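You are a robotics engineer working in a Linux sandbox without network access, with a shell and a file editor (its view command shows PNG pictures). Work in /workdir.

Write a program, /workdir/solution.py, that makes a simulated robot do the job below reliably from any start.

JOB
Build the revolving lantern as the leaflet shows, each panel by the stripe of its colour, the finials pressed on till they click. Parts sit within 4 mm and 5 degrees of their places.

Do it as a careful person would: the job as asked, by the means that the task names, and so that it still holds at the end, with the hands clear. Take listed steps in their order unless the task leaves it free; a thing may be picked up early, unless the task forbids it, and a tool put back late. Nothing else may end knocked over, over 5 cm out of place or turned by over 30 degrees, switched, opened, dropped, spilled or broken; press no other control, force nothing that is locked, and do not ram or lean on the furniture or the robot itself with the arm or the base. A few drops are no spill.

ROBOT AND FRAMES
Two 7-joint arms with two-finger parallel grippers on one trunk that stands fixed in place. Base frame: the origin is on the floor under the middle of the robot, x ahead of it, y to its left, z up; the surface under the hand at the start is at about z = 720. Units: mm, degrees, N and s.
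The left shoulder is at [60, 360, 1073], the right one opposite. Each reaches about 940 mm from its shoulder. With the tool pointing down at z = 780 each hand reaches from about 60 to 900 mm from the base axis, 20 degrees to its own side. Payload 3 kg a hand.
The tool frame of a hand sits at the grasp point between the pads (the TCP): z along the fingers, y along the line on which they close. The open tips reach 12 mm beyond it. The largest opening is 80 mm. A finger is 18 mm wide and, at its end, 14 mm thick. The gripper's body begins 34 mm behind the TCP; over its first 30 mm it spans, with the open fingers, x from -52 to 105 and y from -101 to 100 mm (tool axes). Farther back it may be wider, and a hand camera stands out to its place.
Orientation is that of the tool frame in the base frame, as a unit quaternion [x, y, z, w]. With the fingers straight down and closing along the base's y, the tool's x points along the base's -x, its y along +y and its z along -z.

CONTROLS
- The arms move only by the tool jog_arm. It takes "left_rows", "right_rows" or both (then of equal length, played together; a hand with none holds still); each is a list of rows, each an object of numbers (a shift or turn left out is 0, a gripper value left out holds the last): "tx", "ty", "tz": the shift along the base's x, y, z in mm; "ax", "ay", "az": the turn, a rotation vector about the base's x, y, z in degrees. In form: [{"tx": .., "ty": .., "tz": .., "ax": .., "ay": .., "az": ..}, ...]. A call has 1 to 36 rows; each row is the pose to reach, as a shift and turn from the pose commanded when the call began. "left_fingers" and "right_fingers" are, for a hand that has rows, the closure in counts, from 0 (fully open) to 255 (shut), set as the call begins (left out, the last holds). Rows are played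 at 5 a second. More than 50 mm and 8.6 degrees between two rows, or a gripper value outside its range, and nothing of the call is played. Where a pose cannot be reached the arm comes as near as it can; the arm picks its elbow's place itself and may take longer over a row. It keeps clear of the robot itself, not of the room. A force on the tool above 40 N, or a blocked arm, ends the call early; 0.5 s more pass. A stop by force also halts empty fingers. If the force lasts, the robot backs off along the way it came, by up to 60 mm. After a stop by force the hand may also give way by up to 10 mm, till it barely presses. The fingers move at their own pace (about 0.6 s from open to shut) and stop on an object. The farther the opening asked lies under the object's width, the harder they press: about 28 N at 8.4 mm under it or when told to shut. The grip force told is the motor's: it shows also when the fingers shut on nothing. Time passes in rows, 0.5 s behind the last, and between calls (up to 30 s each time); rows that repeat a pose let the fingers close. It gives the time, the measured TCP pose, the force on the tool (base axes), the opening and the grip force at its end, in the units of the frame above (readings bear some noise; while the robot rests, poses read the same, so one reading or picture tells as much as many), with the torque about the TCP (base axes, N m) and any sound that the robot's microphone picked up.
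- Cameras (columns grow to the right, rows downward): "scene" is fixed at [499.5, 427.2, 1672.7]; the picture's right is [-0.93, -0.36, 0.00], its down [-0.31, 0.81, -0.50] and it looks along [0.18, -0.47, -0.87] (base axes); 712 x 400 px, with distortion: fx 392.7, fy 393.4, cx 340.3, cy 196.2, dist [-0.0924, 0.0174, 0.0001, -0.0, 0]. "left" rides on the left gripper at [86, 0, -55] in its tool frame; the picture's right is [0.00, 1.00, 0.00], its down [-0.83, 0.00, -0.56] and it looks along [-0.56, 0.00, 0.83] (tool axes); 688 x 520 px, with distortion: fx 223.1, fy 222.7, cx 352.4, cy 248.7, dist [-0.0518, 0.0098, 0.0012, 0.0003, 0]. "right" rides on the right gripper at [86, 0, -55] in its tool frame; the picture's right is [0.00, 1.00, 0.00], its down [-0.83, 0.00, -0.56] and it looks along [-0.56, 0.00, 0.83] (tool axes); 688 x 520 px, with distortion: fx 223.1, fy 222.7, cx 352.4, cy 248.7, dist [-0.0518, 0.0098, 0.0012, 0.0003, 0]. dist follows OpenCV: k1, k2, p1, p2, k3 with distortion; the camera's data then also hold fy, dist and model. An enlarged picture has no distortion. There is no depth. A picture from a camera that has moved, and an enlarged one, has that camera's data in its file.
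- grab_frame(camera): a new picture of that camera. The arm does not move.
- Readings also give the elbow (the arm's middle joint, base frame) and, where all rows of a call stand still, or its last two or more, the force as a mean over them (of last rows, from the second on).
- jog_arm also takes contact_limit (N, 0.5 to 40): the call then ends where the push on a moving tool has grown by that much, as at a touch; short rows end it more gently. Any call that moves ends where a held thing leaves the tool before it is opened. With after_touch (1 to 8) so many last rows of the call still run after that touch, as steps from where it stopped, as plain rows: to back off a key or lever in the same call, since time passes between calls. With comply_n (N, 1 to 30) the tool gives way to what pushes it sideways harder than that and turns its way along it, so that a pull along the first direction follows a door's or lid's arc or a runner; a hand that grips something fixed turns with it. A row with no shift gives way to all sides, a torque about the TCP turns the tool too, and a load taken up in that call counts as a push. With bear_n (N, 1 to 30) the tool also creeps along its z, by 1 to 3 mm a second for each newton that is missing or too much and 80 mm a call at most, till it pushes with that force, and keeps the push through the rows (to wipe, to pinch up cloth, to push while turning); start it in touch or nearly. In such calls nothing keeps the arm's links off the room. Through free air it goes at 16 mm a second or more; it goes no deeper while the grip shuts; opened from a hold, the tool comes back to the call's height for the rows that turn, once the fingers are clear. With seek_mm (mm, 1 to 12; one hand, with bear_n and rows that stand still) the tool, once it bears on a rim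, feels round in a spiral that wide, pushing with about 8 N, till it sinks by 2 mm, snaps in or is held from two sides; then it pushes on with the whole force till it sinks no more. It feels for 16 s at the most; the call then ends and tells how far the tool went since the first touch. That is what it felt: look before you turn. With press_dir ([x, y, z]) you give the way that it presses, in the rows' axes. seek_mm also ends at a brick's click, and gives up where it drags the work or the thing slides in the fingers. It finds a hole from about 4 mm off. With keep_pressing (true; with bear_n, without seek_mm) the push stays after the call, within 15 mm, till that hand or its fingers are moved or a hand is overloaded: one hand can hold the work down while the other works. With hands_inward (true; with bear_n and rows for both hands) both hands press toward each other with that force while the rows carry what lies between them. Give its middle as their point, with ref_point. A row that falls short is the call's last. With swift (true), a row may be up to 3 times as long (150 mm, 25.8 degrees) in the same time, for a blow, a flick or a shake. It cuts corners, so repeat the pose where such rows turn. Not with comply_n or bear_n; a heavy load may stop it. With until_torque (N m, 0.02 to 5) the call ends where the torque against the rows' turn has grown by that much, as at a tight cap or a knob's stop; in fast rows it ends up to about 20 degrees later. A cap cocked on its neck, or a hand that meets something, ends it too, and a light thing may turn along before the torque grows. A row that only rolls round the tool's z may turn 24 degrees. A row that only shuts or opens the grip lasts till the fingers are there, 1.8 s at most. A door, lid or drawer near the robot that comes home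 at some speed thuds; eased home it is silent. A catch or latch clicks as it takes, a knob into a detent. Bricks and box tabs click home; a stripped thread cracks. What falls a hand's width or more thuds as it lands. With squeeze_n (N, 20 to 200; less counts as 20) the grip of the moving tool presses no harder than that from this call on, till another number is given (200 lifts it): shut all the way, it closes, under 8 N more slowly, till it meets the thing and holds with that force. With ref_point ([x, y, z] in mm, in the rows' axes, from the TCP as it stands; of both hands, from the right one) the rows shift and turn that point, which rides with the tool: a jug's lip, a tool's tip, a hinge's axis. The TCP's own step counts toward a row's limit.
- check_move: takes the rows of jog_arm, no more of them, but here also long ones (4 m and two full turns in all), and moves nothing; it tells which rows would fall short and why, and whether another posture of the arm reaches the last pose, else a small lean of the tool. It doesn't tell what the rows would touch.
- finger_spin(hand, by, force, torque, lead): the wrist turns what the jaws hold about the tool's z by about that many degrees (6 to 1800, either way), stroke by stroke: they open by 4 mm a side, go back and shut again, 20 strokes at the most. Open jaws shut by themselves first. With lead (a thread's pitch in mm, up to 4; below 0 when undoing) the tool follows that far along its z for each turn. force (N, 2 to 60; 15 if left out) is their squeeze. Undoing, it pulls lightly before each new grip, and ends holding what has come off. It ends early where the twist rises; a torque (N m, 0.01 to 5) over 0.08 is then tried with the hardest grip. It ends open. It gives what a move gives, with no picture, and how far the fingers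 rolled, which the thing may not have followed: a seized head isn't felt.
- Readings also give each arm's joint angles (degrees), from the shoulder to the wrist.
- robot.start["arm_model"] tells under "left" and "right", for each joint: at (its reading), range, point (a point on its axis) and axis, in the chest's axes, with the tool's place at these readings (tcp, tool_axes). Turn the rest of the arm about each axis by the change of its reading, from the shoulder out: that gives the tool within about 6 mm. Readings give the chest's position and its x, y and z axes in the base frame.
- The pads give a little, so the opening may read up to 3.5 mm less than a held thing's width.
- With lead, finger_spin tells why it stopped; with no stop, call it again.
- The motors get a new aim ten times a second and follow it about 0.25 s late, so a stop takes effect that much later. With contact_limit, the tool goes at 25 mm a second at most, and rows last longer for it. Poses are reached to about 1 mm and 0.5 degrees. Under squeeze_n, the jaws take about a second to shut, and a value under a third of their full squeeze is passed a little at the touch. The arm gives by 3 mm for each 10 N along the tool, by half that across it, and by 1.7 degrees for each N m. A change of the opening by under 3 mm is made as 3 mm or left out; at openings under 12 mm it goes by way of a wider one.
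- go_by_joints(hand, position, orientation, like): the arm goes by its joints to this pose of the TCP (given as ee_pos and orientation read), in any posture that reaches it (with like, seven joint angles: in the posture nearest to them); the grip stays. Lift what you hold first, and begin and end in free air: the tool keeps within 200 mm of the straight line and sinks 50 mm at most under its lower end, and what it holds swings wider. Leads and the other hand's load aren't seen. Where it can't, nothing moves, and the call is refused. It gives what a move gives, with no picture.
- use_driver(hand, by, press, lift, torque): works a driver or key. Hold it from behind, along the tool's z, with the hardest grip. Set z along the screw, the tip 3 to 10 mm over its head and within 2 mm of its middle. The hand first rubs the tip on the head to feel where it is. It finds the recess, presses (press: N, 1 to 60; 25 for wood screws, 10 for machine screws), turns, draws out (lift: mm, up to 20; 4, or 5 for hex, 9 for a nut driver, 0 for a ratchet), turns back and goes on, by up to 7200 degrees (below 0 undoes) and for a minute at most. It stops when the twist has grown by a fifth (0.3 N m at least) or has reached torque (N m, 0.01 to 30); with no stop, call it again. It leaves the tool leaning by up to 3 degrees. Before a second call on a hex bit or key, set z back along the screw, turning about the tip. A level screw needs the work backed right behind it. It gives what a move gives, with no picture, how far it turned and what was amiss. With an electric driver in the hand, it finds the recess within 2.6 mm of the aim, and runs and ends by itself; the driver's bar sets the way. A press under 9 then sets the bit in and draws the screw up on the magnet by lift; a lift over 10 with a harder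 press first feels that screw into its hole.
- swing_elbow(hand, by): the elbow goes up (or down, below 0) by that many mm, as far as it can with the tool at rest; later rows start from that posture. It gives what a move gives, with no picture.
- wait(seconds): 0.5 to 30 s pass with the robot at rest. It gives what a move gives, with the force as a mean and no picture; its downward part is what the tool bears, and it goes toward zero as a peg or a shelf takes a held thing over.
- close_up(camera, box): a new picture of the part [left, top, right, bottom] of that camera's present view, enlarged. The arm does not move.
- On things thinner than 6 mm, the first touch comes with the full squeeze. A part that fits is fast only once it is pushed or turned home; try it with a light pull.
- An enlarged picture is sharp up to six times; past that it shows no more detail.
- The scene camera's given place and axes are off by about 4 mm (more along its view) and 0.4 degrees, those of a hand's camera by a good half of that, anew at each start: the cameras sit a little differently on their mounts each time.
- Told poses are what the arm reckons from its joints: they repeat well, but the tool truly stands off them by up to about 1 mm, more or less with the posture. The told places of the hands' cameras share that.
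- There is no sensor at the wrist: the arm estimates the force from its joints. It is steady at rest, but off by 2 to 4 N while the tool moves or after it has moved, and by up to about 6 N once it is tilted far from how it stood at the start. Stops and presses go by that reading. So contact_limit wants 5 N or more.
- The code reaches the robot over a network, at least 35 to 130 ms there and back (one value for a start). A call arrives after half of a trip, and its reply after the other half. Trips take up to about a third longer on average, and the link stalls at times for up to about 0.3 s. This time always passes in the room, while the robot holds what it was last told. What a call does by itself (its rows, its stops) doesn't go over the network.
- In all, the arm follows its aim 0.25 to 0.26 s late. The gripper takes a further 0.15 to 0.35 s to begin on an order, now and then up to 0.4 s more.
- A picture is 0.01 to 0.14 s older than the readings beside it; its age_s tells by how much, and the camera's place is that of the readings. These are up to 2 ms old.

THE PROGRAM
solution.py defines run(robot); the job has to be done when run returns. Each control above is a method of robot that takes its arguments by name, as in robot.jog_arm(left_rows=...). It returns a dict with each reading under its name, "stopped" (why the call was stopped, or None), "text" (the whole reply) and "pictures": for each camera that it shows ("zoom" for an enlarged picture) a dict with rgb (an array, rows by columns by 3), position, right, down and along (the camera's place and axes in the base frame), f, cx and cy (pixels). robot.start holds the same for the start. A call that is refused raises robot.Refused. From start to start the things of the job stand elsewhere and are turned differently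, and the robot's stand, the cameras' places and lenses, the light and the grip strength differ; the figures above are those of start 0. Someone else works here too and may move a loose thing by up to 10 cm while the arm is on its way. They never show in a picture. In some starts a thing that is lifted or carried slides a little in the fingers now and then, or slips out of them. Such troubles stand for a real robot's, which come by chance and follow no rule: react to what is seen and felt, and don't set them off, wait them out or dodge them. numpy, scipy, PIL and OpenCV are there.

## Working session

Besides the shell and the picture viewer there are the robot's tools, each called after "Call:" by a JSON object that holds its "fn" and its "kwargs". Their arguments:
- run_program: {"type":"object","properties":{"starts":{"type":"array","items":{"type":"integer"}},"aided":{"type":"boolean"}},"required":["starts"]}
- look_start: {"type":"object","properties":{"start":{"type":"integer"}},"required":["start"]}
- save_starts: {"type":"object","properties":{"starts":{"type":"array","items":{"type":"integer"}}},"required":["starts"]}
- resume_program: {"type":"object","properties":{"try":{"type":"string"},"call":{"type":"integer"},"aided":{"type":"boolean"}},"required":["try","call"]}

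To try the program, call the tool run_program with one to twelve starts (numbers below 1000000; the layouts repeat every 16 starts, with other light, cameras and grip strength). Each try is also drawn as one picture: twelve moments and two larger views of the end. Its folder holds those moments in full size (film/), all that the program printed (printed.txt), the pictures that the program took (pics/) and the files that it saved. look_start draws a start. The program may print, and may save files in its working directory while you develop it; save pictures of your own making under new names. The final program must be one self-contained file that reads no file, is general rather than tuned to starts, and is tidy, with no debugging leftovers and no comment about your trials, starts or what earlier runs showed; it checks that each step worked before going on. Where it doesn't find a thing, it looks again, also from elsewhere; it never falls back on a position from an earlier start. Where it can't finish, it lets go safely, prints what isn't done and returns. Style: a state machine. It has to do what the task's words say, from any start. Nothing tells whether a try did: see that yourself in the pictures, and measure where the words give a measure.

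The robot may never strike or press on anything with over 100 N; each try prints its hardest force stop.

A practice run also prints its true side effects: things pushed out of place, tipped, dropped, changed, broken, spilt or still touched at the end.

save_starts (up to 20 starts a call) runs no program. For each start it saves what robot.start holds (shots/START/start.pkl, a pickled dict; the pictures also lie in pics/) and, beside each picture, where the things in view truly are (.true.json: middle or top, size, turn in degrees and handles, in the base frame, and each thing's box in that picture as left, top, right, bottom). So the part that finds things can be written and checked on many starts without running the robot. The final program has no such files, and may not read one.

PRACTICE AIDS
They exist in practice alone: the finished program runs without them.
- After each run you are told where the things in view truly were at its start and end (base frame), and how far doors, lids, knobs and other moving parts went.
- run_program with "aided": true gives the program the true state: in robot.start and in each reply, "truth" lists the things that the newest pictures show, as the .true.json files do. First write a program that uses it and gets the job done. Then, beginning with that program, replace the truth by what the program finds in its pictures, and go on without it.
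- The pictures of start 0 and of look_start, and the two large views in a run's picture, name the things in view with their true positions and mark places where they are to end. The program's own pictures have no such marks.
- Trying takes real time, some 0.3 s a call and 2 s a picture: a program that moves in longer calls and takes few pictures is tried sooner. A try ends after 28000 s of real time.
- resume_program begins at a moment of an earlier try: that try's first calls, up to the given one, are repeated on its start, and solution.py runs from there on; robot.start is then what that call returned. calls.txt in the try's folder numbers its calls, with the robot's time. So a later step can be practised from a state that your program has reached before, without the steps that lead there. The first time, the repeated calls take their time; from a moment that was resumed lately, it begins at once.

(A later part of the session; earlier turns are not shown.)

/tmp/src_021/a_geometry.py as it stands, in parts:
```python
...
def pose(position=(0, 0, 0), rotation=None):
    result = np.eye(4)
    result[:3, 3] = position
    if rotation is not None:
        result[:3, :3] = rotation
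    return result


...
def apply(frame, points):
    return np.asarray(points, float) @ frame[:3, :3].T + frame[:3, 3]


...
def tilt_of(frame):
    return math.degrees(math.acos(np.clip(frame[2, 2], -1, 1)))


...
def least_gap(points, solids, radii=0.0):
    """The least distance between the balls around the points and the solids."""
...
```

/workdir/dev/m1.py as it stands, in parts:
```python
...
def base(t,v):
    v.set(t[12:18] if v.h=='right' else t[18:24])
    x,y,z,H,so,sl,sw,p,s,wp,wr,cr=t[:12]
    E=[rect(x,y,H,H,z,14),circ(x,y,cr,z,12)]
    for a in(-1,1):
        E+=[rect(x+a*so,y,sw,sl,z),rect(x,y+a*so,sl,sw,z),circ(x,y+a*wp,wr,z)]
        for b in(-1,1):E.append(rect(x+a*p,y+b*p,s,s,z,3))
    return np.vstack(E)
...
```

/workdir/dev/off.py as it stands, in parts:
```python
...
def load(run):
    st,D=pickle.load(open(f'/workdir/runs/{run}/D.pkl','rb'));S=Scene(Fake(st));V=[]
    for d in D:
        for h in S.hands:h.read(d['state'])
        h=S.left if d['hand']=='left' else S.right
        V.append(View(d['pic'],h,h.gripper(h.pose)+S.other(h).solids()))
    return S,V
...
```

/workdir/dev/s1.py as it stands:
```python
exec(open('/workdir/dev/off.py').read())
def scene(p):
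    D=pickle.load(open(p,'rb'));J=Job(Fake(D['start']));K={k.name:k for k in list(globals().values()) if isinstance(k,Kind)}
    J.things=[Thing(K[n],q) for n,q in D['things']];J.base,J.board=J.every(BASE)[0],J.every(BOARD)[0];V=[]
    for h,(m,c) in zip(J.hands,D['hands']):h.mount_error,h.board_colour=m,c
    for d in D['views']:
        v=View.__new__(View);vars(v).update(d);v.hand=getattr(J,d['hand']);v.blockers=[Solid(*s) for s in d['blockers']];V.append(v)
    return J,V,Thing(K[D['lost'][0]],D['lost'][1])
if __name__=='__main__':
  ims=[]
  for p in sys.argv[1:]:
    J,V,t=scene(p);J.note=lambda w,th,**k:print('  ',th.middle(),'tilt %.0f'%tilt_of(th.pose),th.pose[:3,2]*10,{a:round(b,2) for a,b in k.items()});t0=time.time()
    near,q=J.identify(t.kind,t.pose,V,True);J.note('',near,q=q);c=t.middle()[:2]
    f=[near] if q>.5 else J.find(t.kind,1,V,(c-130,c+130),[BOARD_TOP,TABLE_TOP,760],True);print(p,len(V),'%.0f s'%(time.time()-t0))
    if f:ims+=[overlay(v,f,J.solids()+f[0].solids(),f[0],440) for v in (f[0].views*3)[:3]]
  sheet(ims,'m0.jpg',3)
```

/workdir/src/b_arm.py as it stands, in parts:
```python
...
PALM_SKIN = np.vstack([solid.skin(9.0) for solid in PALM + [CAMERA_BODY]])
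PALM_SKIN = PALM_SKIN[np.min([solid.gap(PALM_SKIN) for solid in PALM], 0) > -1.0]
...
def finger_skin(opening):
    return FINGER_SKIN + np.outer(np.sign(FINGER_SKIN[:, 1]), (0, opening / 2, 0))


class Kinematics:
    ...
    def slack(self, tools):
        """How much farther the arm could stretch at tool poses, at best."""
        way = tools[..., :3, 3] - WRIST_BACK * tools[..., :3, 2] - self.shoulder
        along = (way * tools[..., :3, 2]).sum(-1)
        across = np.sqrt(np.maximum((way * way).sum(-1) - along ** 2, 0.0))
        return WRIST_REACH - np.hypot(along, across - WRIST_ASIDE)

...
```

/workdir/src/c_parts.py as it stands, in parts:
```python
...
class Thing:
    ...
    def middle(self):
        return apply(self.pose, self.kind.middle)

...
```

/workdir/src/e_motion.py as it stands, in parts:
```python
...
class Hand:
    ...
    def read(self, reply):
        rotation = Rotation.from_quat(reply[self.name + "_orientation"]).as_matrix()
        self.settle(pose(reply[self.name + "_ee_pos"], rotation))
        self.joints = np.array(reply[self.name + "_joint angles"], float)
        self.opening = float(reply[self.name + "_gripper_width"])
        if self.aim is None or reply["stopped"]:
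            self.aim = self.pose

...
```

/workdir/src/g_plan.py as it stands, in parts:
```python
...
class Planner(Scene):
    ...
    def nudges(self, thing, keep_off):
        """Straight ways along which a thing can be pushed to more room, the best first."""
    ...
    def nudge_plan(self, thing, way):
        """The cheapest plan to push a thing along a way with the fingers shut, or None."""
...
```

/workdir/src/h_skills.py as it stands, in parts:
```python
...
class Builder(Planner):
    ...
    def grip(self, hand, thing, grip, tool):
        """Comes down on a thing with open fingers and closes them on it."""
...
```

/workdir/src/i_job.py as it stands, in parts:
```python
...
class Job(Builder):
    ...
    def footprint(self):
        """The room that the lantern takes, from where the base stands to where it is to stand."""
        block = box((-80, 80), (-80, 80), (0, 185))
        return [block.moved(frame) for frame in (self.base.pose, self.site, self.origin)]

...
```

```bash
cd /workdir && cat src/c_parts.py dev/p6.py
```

```text
# ----------------------------------------------------------------------------------------------
# The kinds of things. Each has its origin in the middle of its underside and z up its axis.
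# ----------------------------------------------------------------------------------------------
TABLE_TOP = 720.0
BOARD_THICKNESS = 12.0
BASE_HEIGHT = 28.0
POST_OFFSET = 58.0         # from the lantern's axis to a post's, along either side
WELL_OFFSET = 31.0
WELL_DEPTH = 6.0
TENON_LENGTH = 20.0
BAR_LENGTH = 120.0         # of the grooved part of a post
PEG_LENGTH = 18.0
SPINDLE_DEPTH = 21.0       # how far the spindle's foot sinks into the base
CAROUSEL_LIFT = 44.0       # how high the carousel's rim hangs over the base
CROWN_THICKNESS = 8.0
LEAFLET_SLOPE = 65.0
ANY, DARK, WHITE, RED, YELLOW, GOLD, WOOD, PALE = range(8)
CORNERS = [(1, 1), (-1, 1), (-1, -1), (1, -1)]


def edgelets(points, tangents, first, second, outward, colour):
    """Rows that each describe a short piece of an edge.

    It shows where just one of the faces with the normals first and second is turned to the eye.
    The colour lies on the side that outward points away from."""
    return np.hstack([np.broadcast_to(column, np.shape(points))
                      for column in (points, tangents, first, second, outward)]
                     + [np.full((len(points), 1), colour)])


def spaced(start, end, spacing):
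    start, end = np.array(start, float), np.array(end, float)
    count = max(1, round(np.linalg.norm(end - start) / spacing))
    return start + np.outer((np.arange(count) + 0.5) / count, end - start)


def box_edges(solid, spacing, colour):
    rows = []
    for along in range(3):
        tangent, one, other = np.roll(solid.frame[:3, :3].T, -along, 0)
        half = np.roll(solid.half, -along)
        for a, b in CORNERS:
            middle = solid.frame[:3, 3] + a * half[1] * one + b * half[2] * other
            points = spaced(middle - half[0] * tangent, middle + half[0] * tangent, spacing)
            rows.append(edgelets(points, tangent, a * one, b * other, a * one + b * other, colour))
    return np.vstack(rows)


def lathe_edges(profile, spacing, colour, facets=48):
    """The edges of a turned body whose profile runs up its outside as (radius, height)."""
    radial, rows = circle(facets), []
    around = np.cross(UP, radial)
    profile = np.array(profile, float)
    slopes = [unit(step) for step in np.diff(profile, axis=0)]
    normals = [radial * dh - UP * dr for dr, dh in slopes]
    before, after = (turn((0, 0, sign * 180 / facets)).T for sign in (-1, 1))
    for i, (dr, dh) in enumerate(slopes):
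        if abs(dh) > 0.1:
            rows += [edgelets(radial * r + UP * h, radial * dr + UP * dh, normals[i] @ before,
                              normals[i] @ after, normals[i], colour)
                     for r, h in spaced(profile[i], profile[i + 1], spacing)]
        if i and slopes[i - 1][0] * dh > slopes[i - 1][1] * dr:
            r, h = profile[i]
            rim = edgelets(radial * r + UP * h, around, normals[i - 1], normals[i],
                           normals[i - 1] + normals[i], colour)
            rows.append(rim[::max(1, round(spacing * facets / (6.3 * r)))])
    return np.vstack(rows)


def ring_mark(middle, radius, spacing, colour, facing=UP):
    """The border of a round patch or hole in a level face."""
    radial = circle(max(8, round(6.3 * radius / spacing)))
    return edgelets(middle + radius * radial, np.cross(UP, radial), facing, 0.0, radial, colour)


def frame_mark(middle, across, along, spacing, colour, inside=True):
    """The border of a rectangle with these half sides, seen from where their product points."""
    middle, across, along = (np.array(vector, float) for vector in (middle, across, along))
    facing = unit(np.cross(across, along))
    return np.vstack([edgelets(spaced(middle + out - side, middle + out + side, spacing),
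                               unit(side), facing, 0.0, unit(out) * (1 if inside else -1), colour)
                      for out, side in ((across, along), (-across, along),
                                        (along, across), (-along, across))])


def spots(colour, xs, ys, zs):
    """Rows of a point and the colour that shows there."""
    return np.array([(x, y, z, colour) for x in xs for y in ys for z in zs], float)


def ring_spots(colour, radius, height, count=8):
    return np.c_[circle(count) * radius + UP * height, np.full(count, colour)]


class Grip:
    """A way to hold a thing: the tool's pose in the thing's frame, and what speaks against it."""

    def __init__(self, tool, width, penalty):
        self.tool, self.width, self.penalty = tool, width, penalty


def grips(width, holds, leans, rolls=(0,), penalty=0.0):
    """Grips that close along the thing's y; each hold is a point for the pads and its penalty."""
    result = []
    for (point, extra), lean, roll, spin in itertools.product(holds, leans, rolls, (0, 180)):
        rotation = tool_rotation(0, lean, spin, roll)
        cost = penalty + extra + 0.05 * abs(lean) + 0.2 * abs(roll) + spin / 180
        if lean or not spin:
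            result.append(Grip(pose(point - PAD_MIDDLE * rotation[:, 2], rotation), width, cost))
    return result


def tip_grips(width, height, leans):
    """Grips whose finger tips reach down to a height over the origin."""
    lowest = [turn((0, -lean, 0)) @ (-7 * np.sign(lean), 0, PAD_MIDDLE - FINGER_TIP) for lean in leans]
    return [grip for lean, tip in zip(leans, lowest) for grip in grips(width, [(UP * height - tip, 0)], [lean])]


class Kind:
    """What is known of a kind of thing.

    Turns tells how many turns about z leave it the same. It is sought where the colours of its
    inner spots show and those of its outer ones don't. Its rests are its poses on a level support:
    upright, and turned by each of the falls, the first of which lays it down."""

    def __init__(self, name, solids, edges=(), turns=1, inner=(), outer=(), falls=(), ways=()):
        self.name, self.solids, self.turns = name, solids, turns
        self.is_round = turns > 4
        self.edges = np.vstack(edges) if edges else None
        self.inner = np.vstack(inner) if inner else None
        self.outer = np.vstack(outer) if outer else None
        self.grips = sorted(ways, key=lambda grip: grip.penalty)
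        self.symmetries = np.array([flat_pose(0, 0, 0, 360 * i / turns) for i in range(turns)])
        self.skin = np.vstack([solid.skin(max(6.0, solid.reach / 10)) for solid in solids])
        self.middle = (self.skin.min(0) + self.skin.max(0)) / 2
        self.radius = float(np.linalg.norm(self.skin - self.middle, axis=1).max())
        self.top = UP * self.skin[:, 2].max()
        self.rests = [np.eye(4)] + [
            pose(np.r_[-(fall @ self.middle)[:2], -(self.skin @ fall[2]).min()], fall)
            for fall in map(turn, falls)]

    def twin(self, frame, like):
        """Of the poses in which it looks as at the frame, the one nearest to another."""
        relative = frame[:3, :3].T @ like[:3, :3]
        yaw = heading((relative[0, 0] + relative[1, 1], relative[1, 0] - relative[0, 1]))
        return frame @ flat_pose(0, 0, 0, yaw - (0 if self.is_round else wrapped(yaw, 360 / self.turns)))


def tilts(*angles, axis=(0, 1, 0)):
    return np.outer(angles, axis)


def make_board():
    slab = box((-162, 162), (-421, 421), (0, BOARD_THICKNESS))
    return Kind("board", [slab], [frame_mark(UP * BOARD_THICKNESS, (162, 0, 0), (0, 421, 0), 20, PALE)],
                turns=2)


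def make_leaflet():
    leaning = pose(rotation=turn((0, 90 - LEAFLET_SLOPE, 0)))
    sheet = box((0, 2), (-210, 210), (0, 297)).moved(leaning)
    backing = box((2, 40), (-210, 210), (0, 297)).moved(leaning)
    inner = spots(WHITE, [0], np.linspace(-200, 200, 9), (8, 40, 100))
    outer = np.vstack([spots(WHITE, [0], (-222, 222), (100, 150, 200)),
                       spots(WHITE, [-16], np.linspace(-200, 200, 9), [-6])])
    for rows in (inner, outer):
        rows[:, :3] = apply(leaning, rows[:, :3])
    return Kind("leaflet", [sheet, backing], [box_edges(sheet, 15, WHITE)], 1, [inner], [outer])


def make_base():
    top = BASE_HEIGHT
    block = box((-80, 80), (-80, 80), (0, top))
    edges = [box_edges(block, 8, ANY), ring_mark(UP * top, 6.3, 3, DARK)]
    inner, outer = [], []
    for side in (-1, 1):
        edges += [frame_mark((71 * side, 0, top), (5, 0, 0), (0, 40, 0), 4, RED),
                  frame_mark((0, 71 * side, top), (40, 0, 0), (0, 5, 0), 4, YELLOW)]
        along = np.linspace(-34, 34, 5)
        inner += [spots(RED, [71 * side], along, [top]), spots(YELLOW, along, [71 * side], [top])]
        outer += [spots(RED, [50 * side], along, [top]), spots(YELLOW, along, [50 * side], [top])]
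    edges += [frame_mark((POST_OFFSET * x, POST_OFFSET * y, top), (6.4, 0, 0), (0, 6.4, 0), 4, DARK)
              for x, y in CORNERS]
    ways = tip_grips(2 * WELL_OFFSET - 30, top - WELL_DEPTH, (-20, -10, 0, 10, 20))
    return Kind("base", [block], edges, 2, inner, outer, (), ways)


def make_tea_light():
    edges = [lathe_edges([(0, 0), (17.5, 0), (17.5, 17.4), (0, 17.4)], 4, WHITE),
             ring_mark(UP * 17.4, 17.5, 2.5, WHITE),
             lathe_edges([(2.4, 18), (3.5, 22), (3.6, 26), (2.7, 30.5), (1.4, 33), (0, 34)], 3, YELLOW)]
    holds = [((x, 0, h), abs(x) / 3 + abs(h - 16) / 3) for x in (0, -5, 5) for h in (16, 19)]
    ways = grips(35, holds, (-10, 0, 10, 15, 20, 25, 30, 35, 40), (0, -10, 10))
    ways += grips(35, [((x, 0, 12), 4) for x in (0, -4)], (45, 55, 65))
    ways += grips(35, [((-4, 0, 9), 4)], (90, 115, 140))
    return Kind("tea light", [cylinder(17.5, (0, 17.4)), cylinder(3, (17.4, 33))], edges, 36,
                [ring_spots(WHITE, 12, 14)], [ring_spots(WHITE, 27, 14)],
                tilts(90, 137), ways)


def make_spindle():
    edges = [lathe_edges([(0, 0), (5.2, 0), (6, 1), (6, 46), (3.8, 46), (3.8, 112), (0.7, 118),
                          (0, 118)], 3, WOOD)]
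    heights = (34, 42, 58, 74, 90, 106)
    ways = grips(7.6, [((0, 0, 94), 0), ((-6.5, 0, 94), 6)], range(0, 71, 10))
    ways += grips(7.6, [((-6.5, 0, height), 8) for height in (62, 106)], (50, 70, 90, 110, 130))
    ways += grips(12, [((-6, 0, height), 8) for height in (36, 10)], (50, 70, 90, 110, 130))
    return Kind("spindle", [cylinder(6, (0, 46)), cylinder(3.8, (46, 113)), cylinder(1, (113, 118))],
                edges, 24, [spots(WOOD, [0], [0], heights)],
                [ring_spots(WOOD, 9, height, 4) for height in heights[2:]],
                tilts(90, 78, 102, 62, 118), ways)


def make_carousel():
    edges = [lathe_edges([(0, 0), (28.5, 0), (28.5, 54), (0, 54)], 4, ANY),
             ring_mark(UP * 54, 28.5, 4, ANY), ring_mark(UP * 67.5, 5.9, 2, WOOD),
             lathe_edges([(6.3, 58), (6.3, 67)], 2, WOOD)]
    holds = [((x, 0, h), abs(x) / 2 + (h - 66) / 2) for x in (0, -4, 4) for h in (66.5, 68, 69.5)]
    return Kind("carousel", [cylinder(28.5, (0, 54.5)), cylinder(6.3, (54.5, 68))], edges, 36,
                [ring_spots(RED, 18, 54)], [ring_spots(RED, 40, 54)], tilts(90, 152),
                grips(12.8, holds, range(-10, 81, 10)) + grips(57, [((-6, 0, 40), 10)], (60, 90, 120, 150)))


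def make_post():
    top = TENON_LENGTH + BAR_LENGTH
    bars = [box((2.5 * x, 9.5 * x), (2.5 * y, 9.5 * y), (TENON_LENGTH, top)) for x, y in CORNERS]
    tenon = box((-6, 6), (-6, 6), (0, TENON_LENGTH))
    core = box((-5, 5), (-5, 5), (TENON_LENGTH, top))
    end = top + PEG_LENGTH
    edges = [box_edges(bar, 5, WOOD) for bar in bars] + [
        box_edges(tenon, 3, WOOD), lathe_edges([(4.1, top), (4.1, end - 3), (2.45, end), (0, end)], 3, WOOD)]
    heights = (40, 80, 120, 136)
    ways = grips(19, [((0, 0, 127), 0), ((-4, 0, 127), 4)], range(0, 71, 10))
    ways += grips(19, [((-4, 0, height), 8) for height in (132, 115, 80, 45, 27)], (45, 65, 90, 115, 135))
    ways += grips(12, [((-3, 0, 9), 12)], (65, 90, 115, 135)) + grips(8.2, [((-3, 0, 150), 12)], (45, 65, 90, 115))
    return Kind("post", bars + [tenon, core, cylinder(4.1, (top, end))], edges, 4,
                [spots(WOOD, (-5, 5), (-5, 5), heights)],
                [ring_spots(WOOD, 22, height, 6) for height in heights[1:]],
                tilts(90, 81, 99, 70, 110, 55, 125), ways)


def make_panel(name, colour):
    sheet = box((-52, 52), (-1.5, 1.5), (0, 118))
    edges = [box_edges(sheet, 5, WOOD)]
    edges += [frame_mark((0, 1.5 * side, 59), (-42.5 * side, 0, 0), (0, 0, 50), 8, colour)
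              for side in (-1, 1)]
    inner = [spots(colour, (-31, 31), [0], (30, 44, 76, 92)), spots(colour, (-16, 0, 16), [0], [100])]
    outer = [spots(colour, (-60, 60), [0], (44, 76, 100)), spots(colour, (-30, 0, 30), [0], [128]),
             spots(colour, (-30, 0, 30), (-14, 14), [104])]
    holds = [((x, 0, h), abs(x) / 15 + (h - 109) / 2) for x in (0, -20, 20, 38) for h in (109, 113)]
    return Kind(name, [sheet], edges, 2, inner, outer, tilts(90, 78, 62, 45, 28, 14, axis=(1, 0, 0)),
                grips(3, holds, (0, 5, 10, 20, 30, 40)))


def make_crown():
    top = CROWN_THICKNESS
    beams = [box((-73, 73), (47, 73), (0, top)).moved(flat_pose(0, 0, 0, 90 * i)) for i in range(4)]
    edges = [box_edges(box((-73, 73), (-73, 73), (0, top)), 6, RED),
             frame_mark(UP * top, (47, 0, 0), (0, 47, 0), 6, RED, inside=False)]
    edges += [ring_mark((POST_OFFSET * x, POST_OFFSET * y, top), 5.8, 4, ANY) for x, y in CORNERS]
    along = (-40, 0, 40)
    inner = [spots(RED, along, (-60, 60), [top]), spots(RED, (-60, 60), along, [top]),
             spots(RED, (-68, 68), (-68, 68), [top])]
    outer = [spots(RED, along, (-84, 84), [top]), spots(RED, (-84, 84), along, [top]),
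             spots(RED, (-34, 34), (-34, 0, 34), [top])]
    holds = [((0, y, h), (h - 7) / 2) for y in (-60, 60) for h in (7, 11.3)]
    return Kind("crown", beams, edges, 4, inner, outer, tilts(8, 18, 32, 50),
                grips(26, holds, range(0, 41, 10)))


def make_finial():
    profile = [(0, 0), (7.5, 0), (8.1, 0.6), (8.3, 11.3), (8.7, 14.5), (8, 17), (7.1, 19), (5.8, 21),
               (3.5, 23), (1.2, 24.5), (0, 24.7)]
    holds = [((x, 0, h), abs(x) / 4 + (h - 15) / 2) for x in (0, -4.5, 4.5) for h in (15, 18)]
    ways = grips(18, holds, range(0, 91, 5))
    for skew, width in ((0, 18), (-25, 21), (25, 21), (90, 25)):
        across = pose((0, 0, 13), turn((0, -90, 0)) @ turn((0, 0, skew)))
        ways += [Grip(across @ grip.tool, width, grip.penalty)
                 for grip in grips(width, [(4 * UP, 4 + min(abs(skew), 2))], (-25, -12, 0, 12, 25))]
    return Kind("finial", [cylinder(8.1, (0, 17)), cylinder(5, (17, 22)), cylinder(1, (22, 25))],
                [lathe_edges(profile, 1.5, GOLD)], 36, [spots(YELLOW, (-3, 3), (-3, 3), (6, 14))],
                [ring_spots(YELLOW, 19, 10)], tilts(87), ways)


BOARD, LEAFLET, BASE = make_board(), make_leaflet(), make_base()
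TEA_LIGHT, SPINDLE, CAROUSEL = make_tea_light(), make_spindle(), make_carousel()
POST, CROWN, FINIAL = make_post(), make_crown(), make_finial()
RED_PANEL, YELLOW_PANEL = make_panel("red panel", RED), make_panel("yellow panel", YELLOW)
RAILS = Kind("rails", [box((-40, 40), (2 * side, 11 * side), (0, 19)) for side in (-1, 1)])
BATTENS = Kind("battens", [box((-81, 81), (28 * side, 42 * side), (0, 8)) for side in (-1, 1)])
RACK = Kind("rack", [box((-15.5, 15.5), (-25, 25), (0, 20))])
STRIPES = [box((64, 78), (-42, 42), (26, BASE_HEIGHT)).moved(flat_pose(0, 0, 0, 90 * i)) for i in range(4)]
TABLE = box((300, 1500), (-1200, 1200), (TABLE_TOP - 200, TABLE_TOP))


class Thing:
    """A thing on the table, where it was last seen or put."""

    def __init__(self, kind, frame):
        self.kind, self.pose = kind, frame
        self.views = []                # good pictures of it where it is now
        self.support = None            # the thing that it leans on
        self.is_aside = False          # whether a hand has put it where it is
        self.sunk = 0.0                # how far it has to be lifted to come free
        self.in_doubt = False          # whether it may be somewhere else

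    def middle(self):
        return apply(self.pose, self.kind.middle)

    def skin(self):
        return apply(self.pose, self.kind.skin)

    def solids(self):
        return [solid.moved(self.pose) for solid in self.kind.solids]


# unblocking on saved seek scenes: python dev/p6.py FILE KIND [other lost pose overrides]
exec(open('/workdir/dev/s1.py').read().split("if __name__")[0])
for p in sys.argv[1:]:
    J,V,t=scene(f'/tmp/seek/021_start{p}.pkl');D=pickle.load(open(f'/tmp/seek/021_start{p}.pkl','rb'));t.pose=D['found'];J.things.append(t);B=J.base.pose[:3,3]
    J.origin=J.site=J.base.pose
    if p=='108_69':t=J.every(SPINDLE)[0]
    if p=='108_69':print(t.middle()-B)
    seat=[s for s in J.seats if s.kind is t.kind][-1];places=J.seat_places(seat,J.base.pose)
    for nm,f in(('direct',lambda:setattr(J,'task',J.plan(t,places)) or J.task),('shift',lambda:J.plan_shift(t)),('clear',lambda:J.plan_clearing(t,places)),('nudge',lambda:J.plan_nudge(t))):
        t0=time.time();ok=f();k=J.task
        print(p,nm,bool(ok),'%.0fs'%(time.time()-t0),ok and (k.thing.kind.name,k.hand.name,k.cost,k.pick.tool[:3,3]-B,k.place.tool[:3,3]-B,k.pick.tool[:3,1:3].T*10),flush=True)
    print([x.kind.name for x in J.neighbours(t,places.frames[0])],np.array(J.nudges(t,J.footprint()))[:,:2].round().tolist())
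```

```bash
cd /workdir && cat dev/s1.py && cat src/b_arm.py | head -60 && sed -n 1,206p src/a_geometry.py | grep -n "def \|class "
```

```text
exec(open('/workdir/dev/off.py').read())
def scene(p):
    D=pickle.load(open(p,'rb'));J=Job(Fake(D['start']));K={k.name:k for k in list(globals().values()) if isinstance(k,Kind)}
    J.things=[Thing(K[n],q) for n,q in D['things']];J.base,J.board=J.every(BASE)[0],J.every(BOARD)[0];V=[]
    for h,(m,c) in zip(J.hands,D['hands']):h.mount_error,h.board_colour=m,c
    for d in D['views']:
        v=View.__new__(View);vars(v).update(d);v.hand=getattr(J,d['hand']);v.blockers=[Solid(*s) for s in d['blockers']];V.append(v)
    return J,V,Thing(K[D['lost'][0]],D['lost'][1])
if __name__=='__main__':
  ims=[]
  for p in sys.argv[1:]:
    J,V,t=scene(p);J.note=lambda w,th,**k:print('  ',th.middle(),'tilt %.0f'%tilt_of(th.pose),th.pose[:3,2]*10,{a:round(b,2) for a,b in k.items()});t0=time.time()
    near,q=J.identify(t.kind,t.pose,V,True);J.note('',near,q=q);c=t.middle()[:2]
    f=[near] if q>.5 else J.find(t.kind,1,V,(c-130,c+130),[BOARD_TOP,TABLE_TOP,760],True);print(p,len(V),'%.0f s'%(time.time()-t0))
    if f:ims+=[overlay(v,f,J.solids()+f[0].solids(),f[0],440) for v in (f[0].views*3)[:3]]
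  sheet(ims,'m0.jpg',3)
# ----------------------------------------------------------------------------------------------
# The shape and the kinematics of an arm.
# ----------------------------------------------------------------------------------------------
FINGER_TIP = 12.0          # how far the pads reach beyond the TCP
PAD_MIDDLE = 3.0           # where the middle of the pads lies along the tool
WRIST_BACK = 207.0         # from the TCP back to the level of the wrist
WRIST_ASIDE = 88.0         # from the tool's axis to the middle of the wrist
WRIST_REACH = 715.0        # from the shoulder to the wrist, a little short of full stretch
PALM = [box((-17, 17), (-98, 98), (-44, -34)), box((-23, 23), (-101, 101), (-68, -42)),
        box((-29, 29), (-104, 101), (-100, -68)), box((-52, -28), (-14, 14), (-83, -41)),
        box((28, 55), (-7, 7), (-96, -70)), box((55, 75), (-7, 7), (-84, -58)),
        cylinder(45, (-160, -106)), box((-36, 36), (20, 88), (-148, -106)),
        box((-12, 12), (-106, -30), (-116, -100))]
CAMERA_BODY = box((72, 107), (-21, 21), (-77, -38))
PALM_SKIN = np.vstack([solid.skin(9.0) for solid in PALM + [CAMERA_BODY]])
PALM_SKIN = PALM_SKIN[np.min([solid.gap(PALM_SKIN) for solid in PALM], 0) > -1.0]
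PALM_CORNERS = PALM_SKIN[np.unique((PALM_SKIN @ np.vstack([circle(16) + z * UP for z in (0.3, 0.8, 2)]).T).argmax(0))]


def finger_solids(opening):
    """Both fingers in the tool frame, at an opening."""
    sections = [(9, (0, 14), (-6, 8)), (7, (0, 14), (8, FINGER_TIP)), (9.5, (7, 20), (-15, -6)),
                (10, (11, 26), (-34, -15))]
    return [box((-half, half), side * (opening / 2 + np.array(y)), z)
            for side in (-1, 1) for half, y, z in sections]


FINGER_SKIN = np.vstack([solid.skin(5.0) for solid in finger_solids(0.2)])


def finger_skin(opening):
    return FINGER_SKIN + np.outer(np.sign(FINGER_SKIN[:, 1]), (0, opening / 2, 0))


class Kinematics:
    """Joint angles to poses and back, for many postures at once."""

    def __init__(self, start, hand):
        model = start["arm_model"][hand]
        chest = pose(start["chest position"], np.array(start["chest axes"], float).T)
        self.zero = np.array(model["at"], float)
        self.limits = np.array(model["range"], float)
        self.points = apply(chest, model["point"])
        self.axes = np.array([chest[:3, :3] @ unit(axis) for axis in model["axis"]])
        axes = Rotation.from_matrix(np.array(model["tool_axes"], float).T).as_matrix()
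        self.tool = chest @ pose(model["tcp"], axes)
        self.shoulder = self.points[1]
        self.side = math.copysign(1.0, self.shoulder[1])
        self.crosses = np.array([np.cross(np.eye(3), axis) for axis in self.axes])

    def forward(self, joints):
        """Tool poses, and a point on and the direction of each joint's axis."""
        angles = np.radians(np.atleast_2d(joints) - self.zero)
        rotation, shift = np.tile(np.eye(3), (len(angles), 1, 1)), np.zeros((len(angles), 3))
        points, axes = [], []
        for i, cross in enumerate(self.crosses):
            points.append(rotation @ self.points[i] + shift)
            axes.append(rotation @ self.axes[i])
            angle = angles[:, i, None, None]
            rotation = rotation @ (np.eye(3) + np.sin(angle) * cross
17:def turn(vector):
22:def turn_vector(matrix):
26:def pose(position=(0, 0, 0), rotation=None):
34:def flat_pose(x, y, z, yaw=0.0):
38:def inverse(frame):
42:def apply(frame, points):
46:def shifted(frame, by):
50:def between(start, end, share):
56:def distance(a, b):
60:def angle_between(a, b):
64:def angles_from(rotation, frames):
70:def unit(vector):
74:def heading(vector):
78:def yaw_of(frame):
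82:def tilt_of(frame):
86:def wrapped(angle, period=360.0):
90:def aligning(a, b):
98:def tool_rotation(towards, lean, spin=0.0, roll=0.0):
106:def circle(count):
111:class Solid:
114:    def __init__(self, frame, half, is_round=False):
118:    def moved(self, frame):
121:    def gap(self, points):
131:    def hides(self, eye, points, grown=0.0):
147:    def outline(self, grown):
154:    def skin(self, spacing):
156:        def ticks(half):
170:def box(x, y, z):
176:def cylinder(radius, z):
180:def least_gap(points, solids, radii=0.0):
192:def hidden(eye, points, solids, grown=0.0):
```

```bash
cd /workdir && (time python dev/p1.py 0 5 2>&1 | tail -30)
```

```text
0 drag0:6.4 1s [-181 30 t8] finia l c10(2 3) sl140/106 16s; [-181 -90 t19] [-181 100 t19] tea l r c12(10 0) sl3/54 11s; total 67s
5 drag0:inf drag15:14.1 drag30:7.2 drag44:4.8 7s [-181 130 t8] finia l c12(2 4) sl40/81 17s; finia r c10(1 5) sl112/210 38s; [-181 -160 t8] finia r c2(2 0) sl116/203 54s; finia r c15(4 5) sl139/38 18s; [-71 400 t19] base r c1(0 0) sl50/92 0s; red p r c4(1 1) sl41/126 22s; tea l r c12(7 2) sl5/38 5s; crown l c9(2 6) sl70/3 0s; finia r c7(4 0) sl291/250 2s; total 198s
real	4m26.019s
user	4m23.041s
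sys	0m0.149s
```

```bash
cd /workdir && cat > dev/p7.py <<'EOF'
exec(open('/workdir/dev/s1.py').read().split("if __name__")[0])
p=sys.argv[1]
J,V,t=scene(f'/tmp/seek/021_start{p}.pkl');D=pickle.load(open(f'/tmp/seek/021_start{p}.pkl','rb'));t.pose=D['found'];J.things.append(t);B=J.base.pose[:3,3]
J.origin=J.site=J.base.pose
print('B',B,'t',t.kind.name,t.middle()-B,t.pose[:3,2],tilt_of(t.pose))
for th in J.things:print('  ',th.kind.name,(th.middle()-B).round(),'tilt %.0f'%tilt_of(th.pose))
import matplotlib
EOF
for p in 104_72 111_48 107_144; do python dev/p7.py $p 2>&1 | grep -v Traceback | head -40; done; sed -n 1,80p src/f_scene.py
```

```text
B [808.6 -29.6 730.9] t spindle [-92.6 257.4   5.1] [ 0.1 -1.  -0. ] 91.02179427595148
   base [ 0. -0. 14.] tilt 1
   board [-42.  -0.  -6.] tilt 0
   leaflet [256.  -2. 114.] tilt 3
   red panel [ -44. -363.   60.] tilt 2
   red panel [  22. -226.   60.] tilt 2
   rails [ -46. -363.   11.] tilt 0
   rails [  20. -226.   11.] tilt 0
   yellow panel [ -43. -226.   60.] tilt 2
   yellow panel [  21. -364.   59.] tilt 2
   rails [ -46. -225.   11.] tilt 0
   rails [  19. -364.   11.] tilt 0
   crown [  1. 270.  11.] tilt 1
   battens [  1. 270.   5.] tilt 0
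   carousel [-119. -168.   34.] tilt 0
   post [-144.  300.   80.] tilt 0
   post [-145.  200.   79.] tilt 0
   post [-145.  250.   80.] tilt 0
   post [-144.  350.   80.] tilt 0
   rack [-144.  300.   11.] tilt 0
   rack [-145.  200.   11.] tilt 0
   rack [-145.  250.   11.] tilt 0
   rack [-144.  351.   11.] tilt 0
   rack [-144.  400.   11.] tilt 0
   tea light [  83. -141.   16.] tilt 0
   tea light [-218. -300.    5.] tilt 0
   finial [-149.  -30.   13.] tilt 1
   finial [-150.   12.    8.] tilt 89
   finial [-141.  -77.    9.] tilt 85
   finial [-122.   74.    9.] tilt 88
   spindle [-93. 257.   5.] tilt 91
  File "/workdir/dev/p7.py", line 7, in <module>
    import matplotlib
ModuleNotFoundError: No module named 'matplotlib'
B [811.2 -80.1 731.7] t tea light [ -57.5 -155.3   16.4] [ 0.6  0.8 -0. ] 92.07217884748276
   base [-0. -0. 14.] tilt 0
   board [-42.   0.  -6.] tilt 0
   leaflet [251.  12. 114.] tilt 3
   red panel [ -43. -363.   59.] tilt 2
   red panel [  22. -225.   59.] tilt 2
   rails [ -45. -363.   10.] tilt 0
   rails [  20. -225.   10.] tilt 0
   yellow panel [ -43. -225.   57.] tilt 2
   yellow panel [  22. -363.   59.] tilt 2
   rails [ -45. -225.   10.] tilt 0
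   rails [  20. -363.   10.] tilt 0
   crown [  0. 270.  12.] tilt 0
   battens [  0. 270.   4.] tilt 0
   carousel [-108. -456.   23.] tilt 2
   post [-145.  300.   79.] tilt 0
   post [-145.  250.   79.] tilt 0
   post [-146.  200.   79.] tilt 0
   post [-145.  351.   79.] tilt 0
   rack [-145.  300.   10.] tilt 0
   rack [-145.  250.   10.] tilt 0
   rack [-146.  200.   10.] tilt 0
   rack [-145.  351.   10.] tilt 0
   spindle [-145.  400.   59.] tilt 0
   rack [-145.  400.   10.] tilt 0
   tea light [  41. -453.    4.] tilt 0
   finial [-150.  -90.   12.] tilt 0
   finial [-150.  -30.   12.] tilt 1
   finial [-153.   78.    8.] tilt 83
   finial [-111.   97.    8.] tilt 88
   tea light [ -58. -155.   16.] tilt 92
  File "/workdir/dev/p7.py", line 7, in <module>
    import matplotlib
ModuleNotFoundError: No module named 'matplotlib'
B [760.3 -84.1 731.7] t finial [-211.  -191.1   -5.4] [-0.2 -1.  -0.1] 97.42816213801667
   base [-0.  0. 14.] tilt 1
   board [-41.   5.  -6.] tilt 0
   leaflet [256.  22. 115.] tilt 3
   red panel [ -46. -359.   59.] tilt 1
   red panel [  20. -224.   59.] tilt 0
   rails [ -46. -360.   10.] tilt 0
   rails [  20. -224.   10.] tilt 0
   yellow panel [ -45. -223.   58.] tilt 1
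   yellow panel [  20. -360.   59.] tilt 0
   rails [ -46. -224.   10.] tilt 0
   rails [  20. -359.   10.] tilt 0
   crown [  0. 271.  11.] tilt 1
   battens [  0. 271.   4.] tilt 0
   carousel [-104. -450.   26.] tilt 15
   post [-143.  354.   79.] tilt 0
   post [-136.  301.   79.] tilt 0
   post [-145.  250.   79.] tilt 0
   rack [-142.  354.   10.] tilt 0
   rack [-136.  301.   10.] tilt 0
   rack [-147.  202.   10.] tilt 0
   rack [-145.  250.   10.] tilt 0
   spindle [-142.  402.   59.] tilt 0
   rack [-142.  402.   10.] tilt 0
   tea light [ -63. -118.   16.] tilt 0
   finial [-151.  -88.   12.] tilt 0
   finial [-118.   16.    8.] tilt 89
   tea light [-476.   46.   -0.] tilt 170
   post [-144.   93.   14.] tilt 96
   finial [-105.   78.    7.] tilt 89
   finial [-211. -191.   -5.] tilt 97
  File "/workdir/dev/p7.py", line 7, in <module>
    import matplotlib
ModuleNotFoundError: No module named 'matplotlib'
# ----------------------------------------------------------------------------------------------
# Finding the things on the table.
# ----------------------------------------------------------------------------------------------
BOARD_TOP = TABLE_TOP + BOARD_THICKNESS
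WORK_AREA = (450, -750), (1100, 600)
TABLE_SPAN = 230, 580                       # from the middle of the board
RESTING = (5, 5, 0.5, 0.5, 0.5, 10)         # how far off a first guess of a pose may be
TIPPED = (5, 5, 5, 15, 15, 15)
GOOD_FIT, SURE_FIT = 0.42, 0.58
EDGE_ON_FIT = 0.25
POLISH_TRIES = 50
PANELS = (RED_PANEL, YELLOW_PANEL)
KIT = {RED_PANEL: 2, YELLOW_PANEL: 2, CROWN: 1, CAROUSEL: 1, POST: 4, SPINDLE: 1, TEA_LIGHT: 2,
       FINIAL: 4}
STANDS = {RED_PANEL: RAILS, YELLOW_PANEL: RAILS, POST: RACK, SPINDLE: RACK, CROWN: BATTENS}
KIT_ROOM = box((-210, 110), (-480, 440), (0, 165))      # around the base


def regauged(thing):
    """Turns a round thing about its axis so that its y lies level."""
    if thing.kind.is_round and 3 < tilt_of(thing.pose) < 177:
        level = thing.pose[:3, :3].T @ np.cross(UP, thing.pose[:3, 2])
        thing.pose = thing.pose @ flat_pose(0, 0, 0, heading(level) - 90)


class Scene(Cell):
    """The cell, and the means to learn what stands where in it."""

    def __init__(self, robot):
        super().__init__(robot)
        self.base = self.board = None

    def every(self, kind):
        return [thing for thing in self.things if thing.kind is kind]

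    def best_views(self, thing, views, count=4):
        """The sharpest views of a thing, each from another place."""
        skin, solids, rated = thing.skin()[::1 + len(thing.kind.skin) // 40], self.solids(thing), []
        for view in views:
            sharpness = view.focus / view.project(thing.middle())[1]
            seen = view.shows(skin, solids).mean()
            if seen > 0.25:
                rated.append((seen ** 2 * sharpness, view))
        chosen = []
        for _, view in sorted(rated, key=lambda pair: -pair[0]):
            if all(distance(view.told, other.told) > 5 for other in chosen):
                chosen.append(view)
        return chosen[:count]

    def measure(self, thing, views, spread, reaches=(8.0,), judges=None):
        """Fits a thing to views from where it is believed to be, and gives the fit's quality."""
        fit = Fit(views, [thing], self.solids(thing))
        freedom = fit.free([thing], spread, pose(thing.middle()))
        for reach in reaches:
            fit.search(freedom, reach)
        if len(views) > 1:
            fit.free_views(views, 0.4, 0.03)
        fit.refine()
        regauged(thing)
        return fit.quality(thing, judges)

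    def guesses(self, kind, frame, fallen):
        """The poses worth trying for a kind around a rough one, with their spreads and handicaps."""
        middle, upright = apply(frame, kind.middle), tilt_of(frame) < 1
        if kind is POST and upright:
            frame = flat_pose(*frame[:3, 3], yaw_of(self.board.pose))
        yield (frame, RESTING, 0.0) if upright else (frame, TIPPED, 0.03)
        if kind is CROWN and upright:
            for height in (BOARD_TOP, BOARD_TOP + 8):
                yield pose(np.r_[frame[:2, 3], height], frame[:3, :3]), RESTING, 0.0
        if kind is POST and upright:
            for yaw in (22.5, 45, 67.5):
                yield frame @ flat_pose(0, 0, 0, yaw), RESTING, 0.06
        if kind is FINIAL or (kind in (TEA_LIGHT, CAROUSEL) and fallen):
            floor = round(Thing(kind, frame).skin()[:, 2].min())
            for rest in kind.rests:
                for yaw in range(0, 360, 45 if tilt_of(rest) > 1 else 360):
                    yield flat_pose(*middle[:2], floor, yaw) @ rest, (3, 3, 0.7, 2, 2, 20), 0.0
        if kind in (TEA_LIGHT, CAROUSEL) and self.board:
            local = apply(inverse(self.board.pose), middle)
```

```bash
cd /workdir && cat > dev/p7.py <<'EOF'
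exec(open('/workdir/dev/s1.py').read().split("if __name__")[0])
p=sys.argv[1]
J,V,t=scene(f'/tmp/seek/021_start{p}.pkl');D=pickle.load(open(f'/tmp/seek/021_start{p}.pkl','rb'));t.pose=D['found'];J.things.append(t);B=J.base.pose[:3,3]
J.origin=J.site=J.base.pose
ways=J.nudges(t,J.footprint());print(np.array(ways)[:,:2].round().tolist())
st=J.stance
def stance(hand,grip,places,solids,limit,barred):
    r=st(hand,grip,places,solids,limit,barred)
    tools=places.frames@grip.tool
    sl=hand.arm.slack(tools)
    pr=[least_gap(apply(x,PALM_SKIN),solids) for x in tools];fr=[least_gap(apply(x,finger_skin(7)),solids) for x in tools]
    pr,fr=np.array(pr),np.array(fr)
    print(hand.name,'pen',grip.penalty,'n',len(tools),'reach',(sl>0).sum(),'palm',(pr>3).sum(),'fing',(fr>.8).sum(),'all',((sl>0)&(pr>3)&(fr>.8)).sum(),'maxpalm %.1f maxfing %.1f'%(pr.max(),fr.max()),bool(r))
    return r
J.stance=stance
for w in ways[:int(sys.argv[2])]:
    print(w);print(J.nudge_plan(t,w))
EOF
python dev/p7.py 111_48 3
```

```text
[[-111.0, -30.0], [-120.0, 0.0], [-108.0, -62.0], [-110.0, -110.0], [-126.0, 34.0], [-78.0, -134.0], [-60.0, 0.0], [-58.0, -16.0], [-58.0, 16.0], [-52.0, -30.0], [-35.0, 20.0], [-21.0, 21.0], [-42.0, -42.0], [-15.0, 26.0], [-56.0, 33.0], [-8.0, 29.0], [28.0, 28.0], [0.0, 30.0], [18.0, 30.0], [8.0, 29.0], [-46.0, 46.0], [-30.0, -52.0], [-57.0, 100.0], [46.0, 46.0]]
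[-111.1  -29.8    0. ]
left pen 0.0 n 120 reach 0 palm 0 fing 24 all 0 maxpalm -1.2 maxfing 10.3 False
right pen 0.0 n 120 reach 120 palm 0 fing 24 all 0 maxpalm -1.2 maxfing 10.3 False
left pen 1.0 n 120 reach 0 palm 0 fing 15 all 0 maxpalm -0.9 maxfing 6.6 False
right pen 1.0 n 120 reach 90 palm 0 fing 15 all 0 maxpalm -0.9 maxfing 6.6 False
left pen 2.0 n 120 reach 0 palm 0 fing 15 all 0 maxpalm -1.1 maxfing 6.6 False
right pen 2.0 n 120 reach 90 palm 0 fing 15 all 0 maxpalm -1.1 maxfing 6.6 False
left pen 1.75 n 120 reach 0 palm 0 fing 25 all 0 maxpalm -1.2 maxfing 8.8 False
right pen 1.75 n 120 reach 70 palm 0 fing 25 all 0 maxpalm -1.2 maxfing 8.8 False
left pen 2.75 n 120 reach 0 palm 0 fing 25 all 0 maxpalm 1.0 maxfing 8.8 False
right pen 2.75 n 120 reach 70 palm 0 fing 25 all 0 maxpalm 1.0 maxfing 8.8 False
None
[-120.    0.    0.]
left pen 0.0 n 120 reach 0 palm 0 fing 6 all 0 maxpalm -1.4 maxfing 7.6 False
right pen 0.0 n 120 reach 120 palm 0 fing 6 all 0 maxpalm -1.4 maxfing 7.6 False
left pen 1.0 n 120 reach 0 palm 0 fing 11 all 0 maxpalm -1.1 maxfing 4.0 False
right pen 1.0 n 120 reach 90 palm 0 fing 11 all 0 maxpalm -1.1 maxfing 4.0 False
left pen 2.0 n 120 reach 0 palm 0 fing 11 all 0 maxpalm -0.1 maxfing 4.0 False
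right pen 2.0 n 120 reach 90 palm 0 fing 11 all 0 maxpalm -0.1 maxfing 4.0 False
left pen 1.75 n 120 reach 0 palm 0 fing 12 all 0 maxpalm -1.3 maxfing 6.1 False
right pen 1.75 n 120 reach 70 palm 0 fing 12 all 0 maxpalm -1.3 maxfing 6.1 False
left pen 2.75 n 120 reach 0 palm 0 fing 12 all 0 maxpalm 1.1 maxfing 6.1 False
right pen 2.75 n 120 reach 70 palm 0 fing 12 all 0 maxpalm 1.1 maxfing 6.1 False
None
[-108.3  -62.5    0. ]
left pen 0.0 n 120 reach 0 palm 0 fing 32 all 0 maxpalm -1.0 maxfing 11.5 False
right pen 0.0 n 120 reach 120 palm 0 fing 32 all 0 maxpalm -1.0 maxfing 11.5 False
left pen 1.0 n 120 reach 0 palm 0 fing 23 all 0 maxpalm -1.0 maxfing 7.6 False
right pen 1.0 n 120 reach 90 palm 0 fing 23 all 0 maxpalm -1.0 maxfing 7.6 False
left pen 2.0 n 120 reach 0 palm 0 fing 23 all 0 maxpalm -1.3 maxfing 7.6 False
right pen 2.0 n 120 reach 90 palm 0 fing 23 all 0 maxpalm -1.3 maxfing 7.6 False
left pen 1.75 n 120 reach 0 palm 0 fing 23 all 0 maxpalm -1.4 maxfing 9.8 False
right pen 1.75 n 120 reach 72 palm 0 fing 23 all 0 maxpalm -1.4 maxfing 9.8 False
left pen 2.75 n 120 reach 0 palm 0 fing 23 all 0 maxpalm 1.7 maxfing 9.8 False
right pen 2.75 n 120 reach 72 palm 0 fing 23 all 0 maxpalm 1.7 maxfing 9.8 False
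None
```

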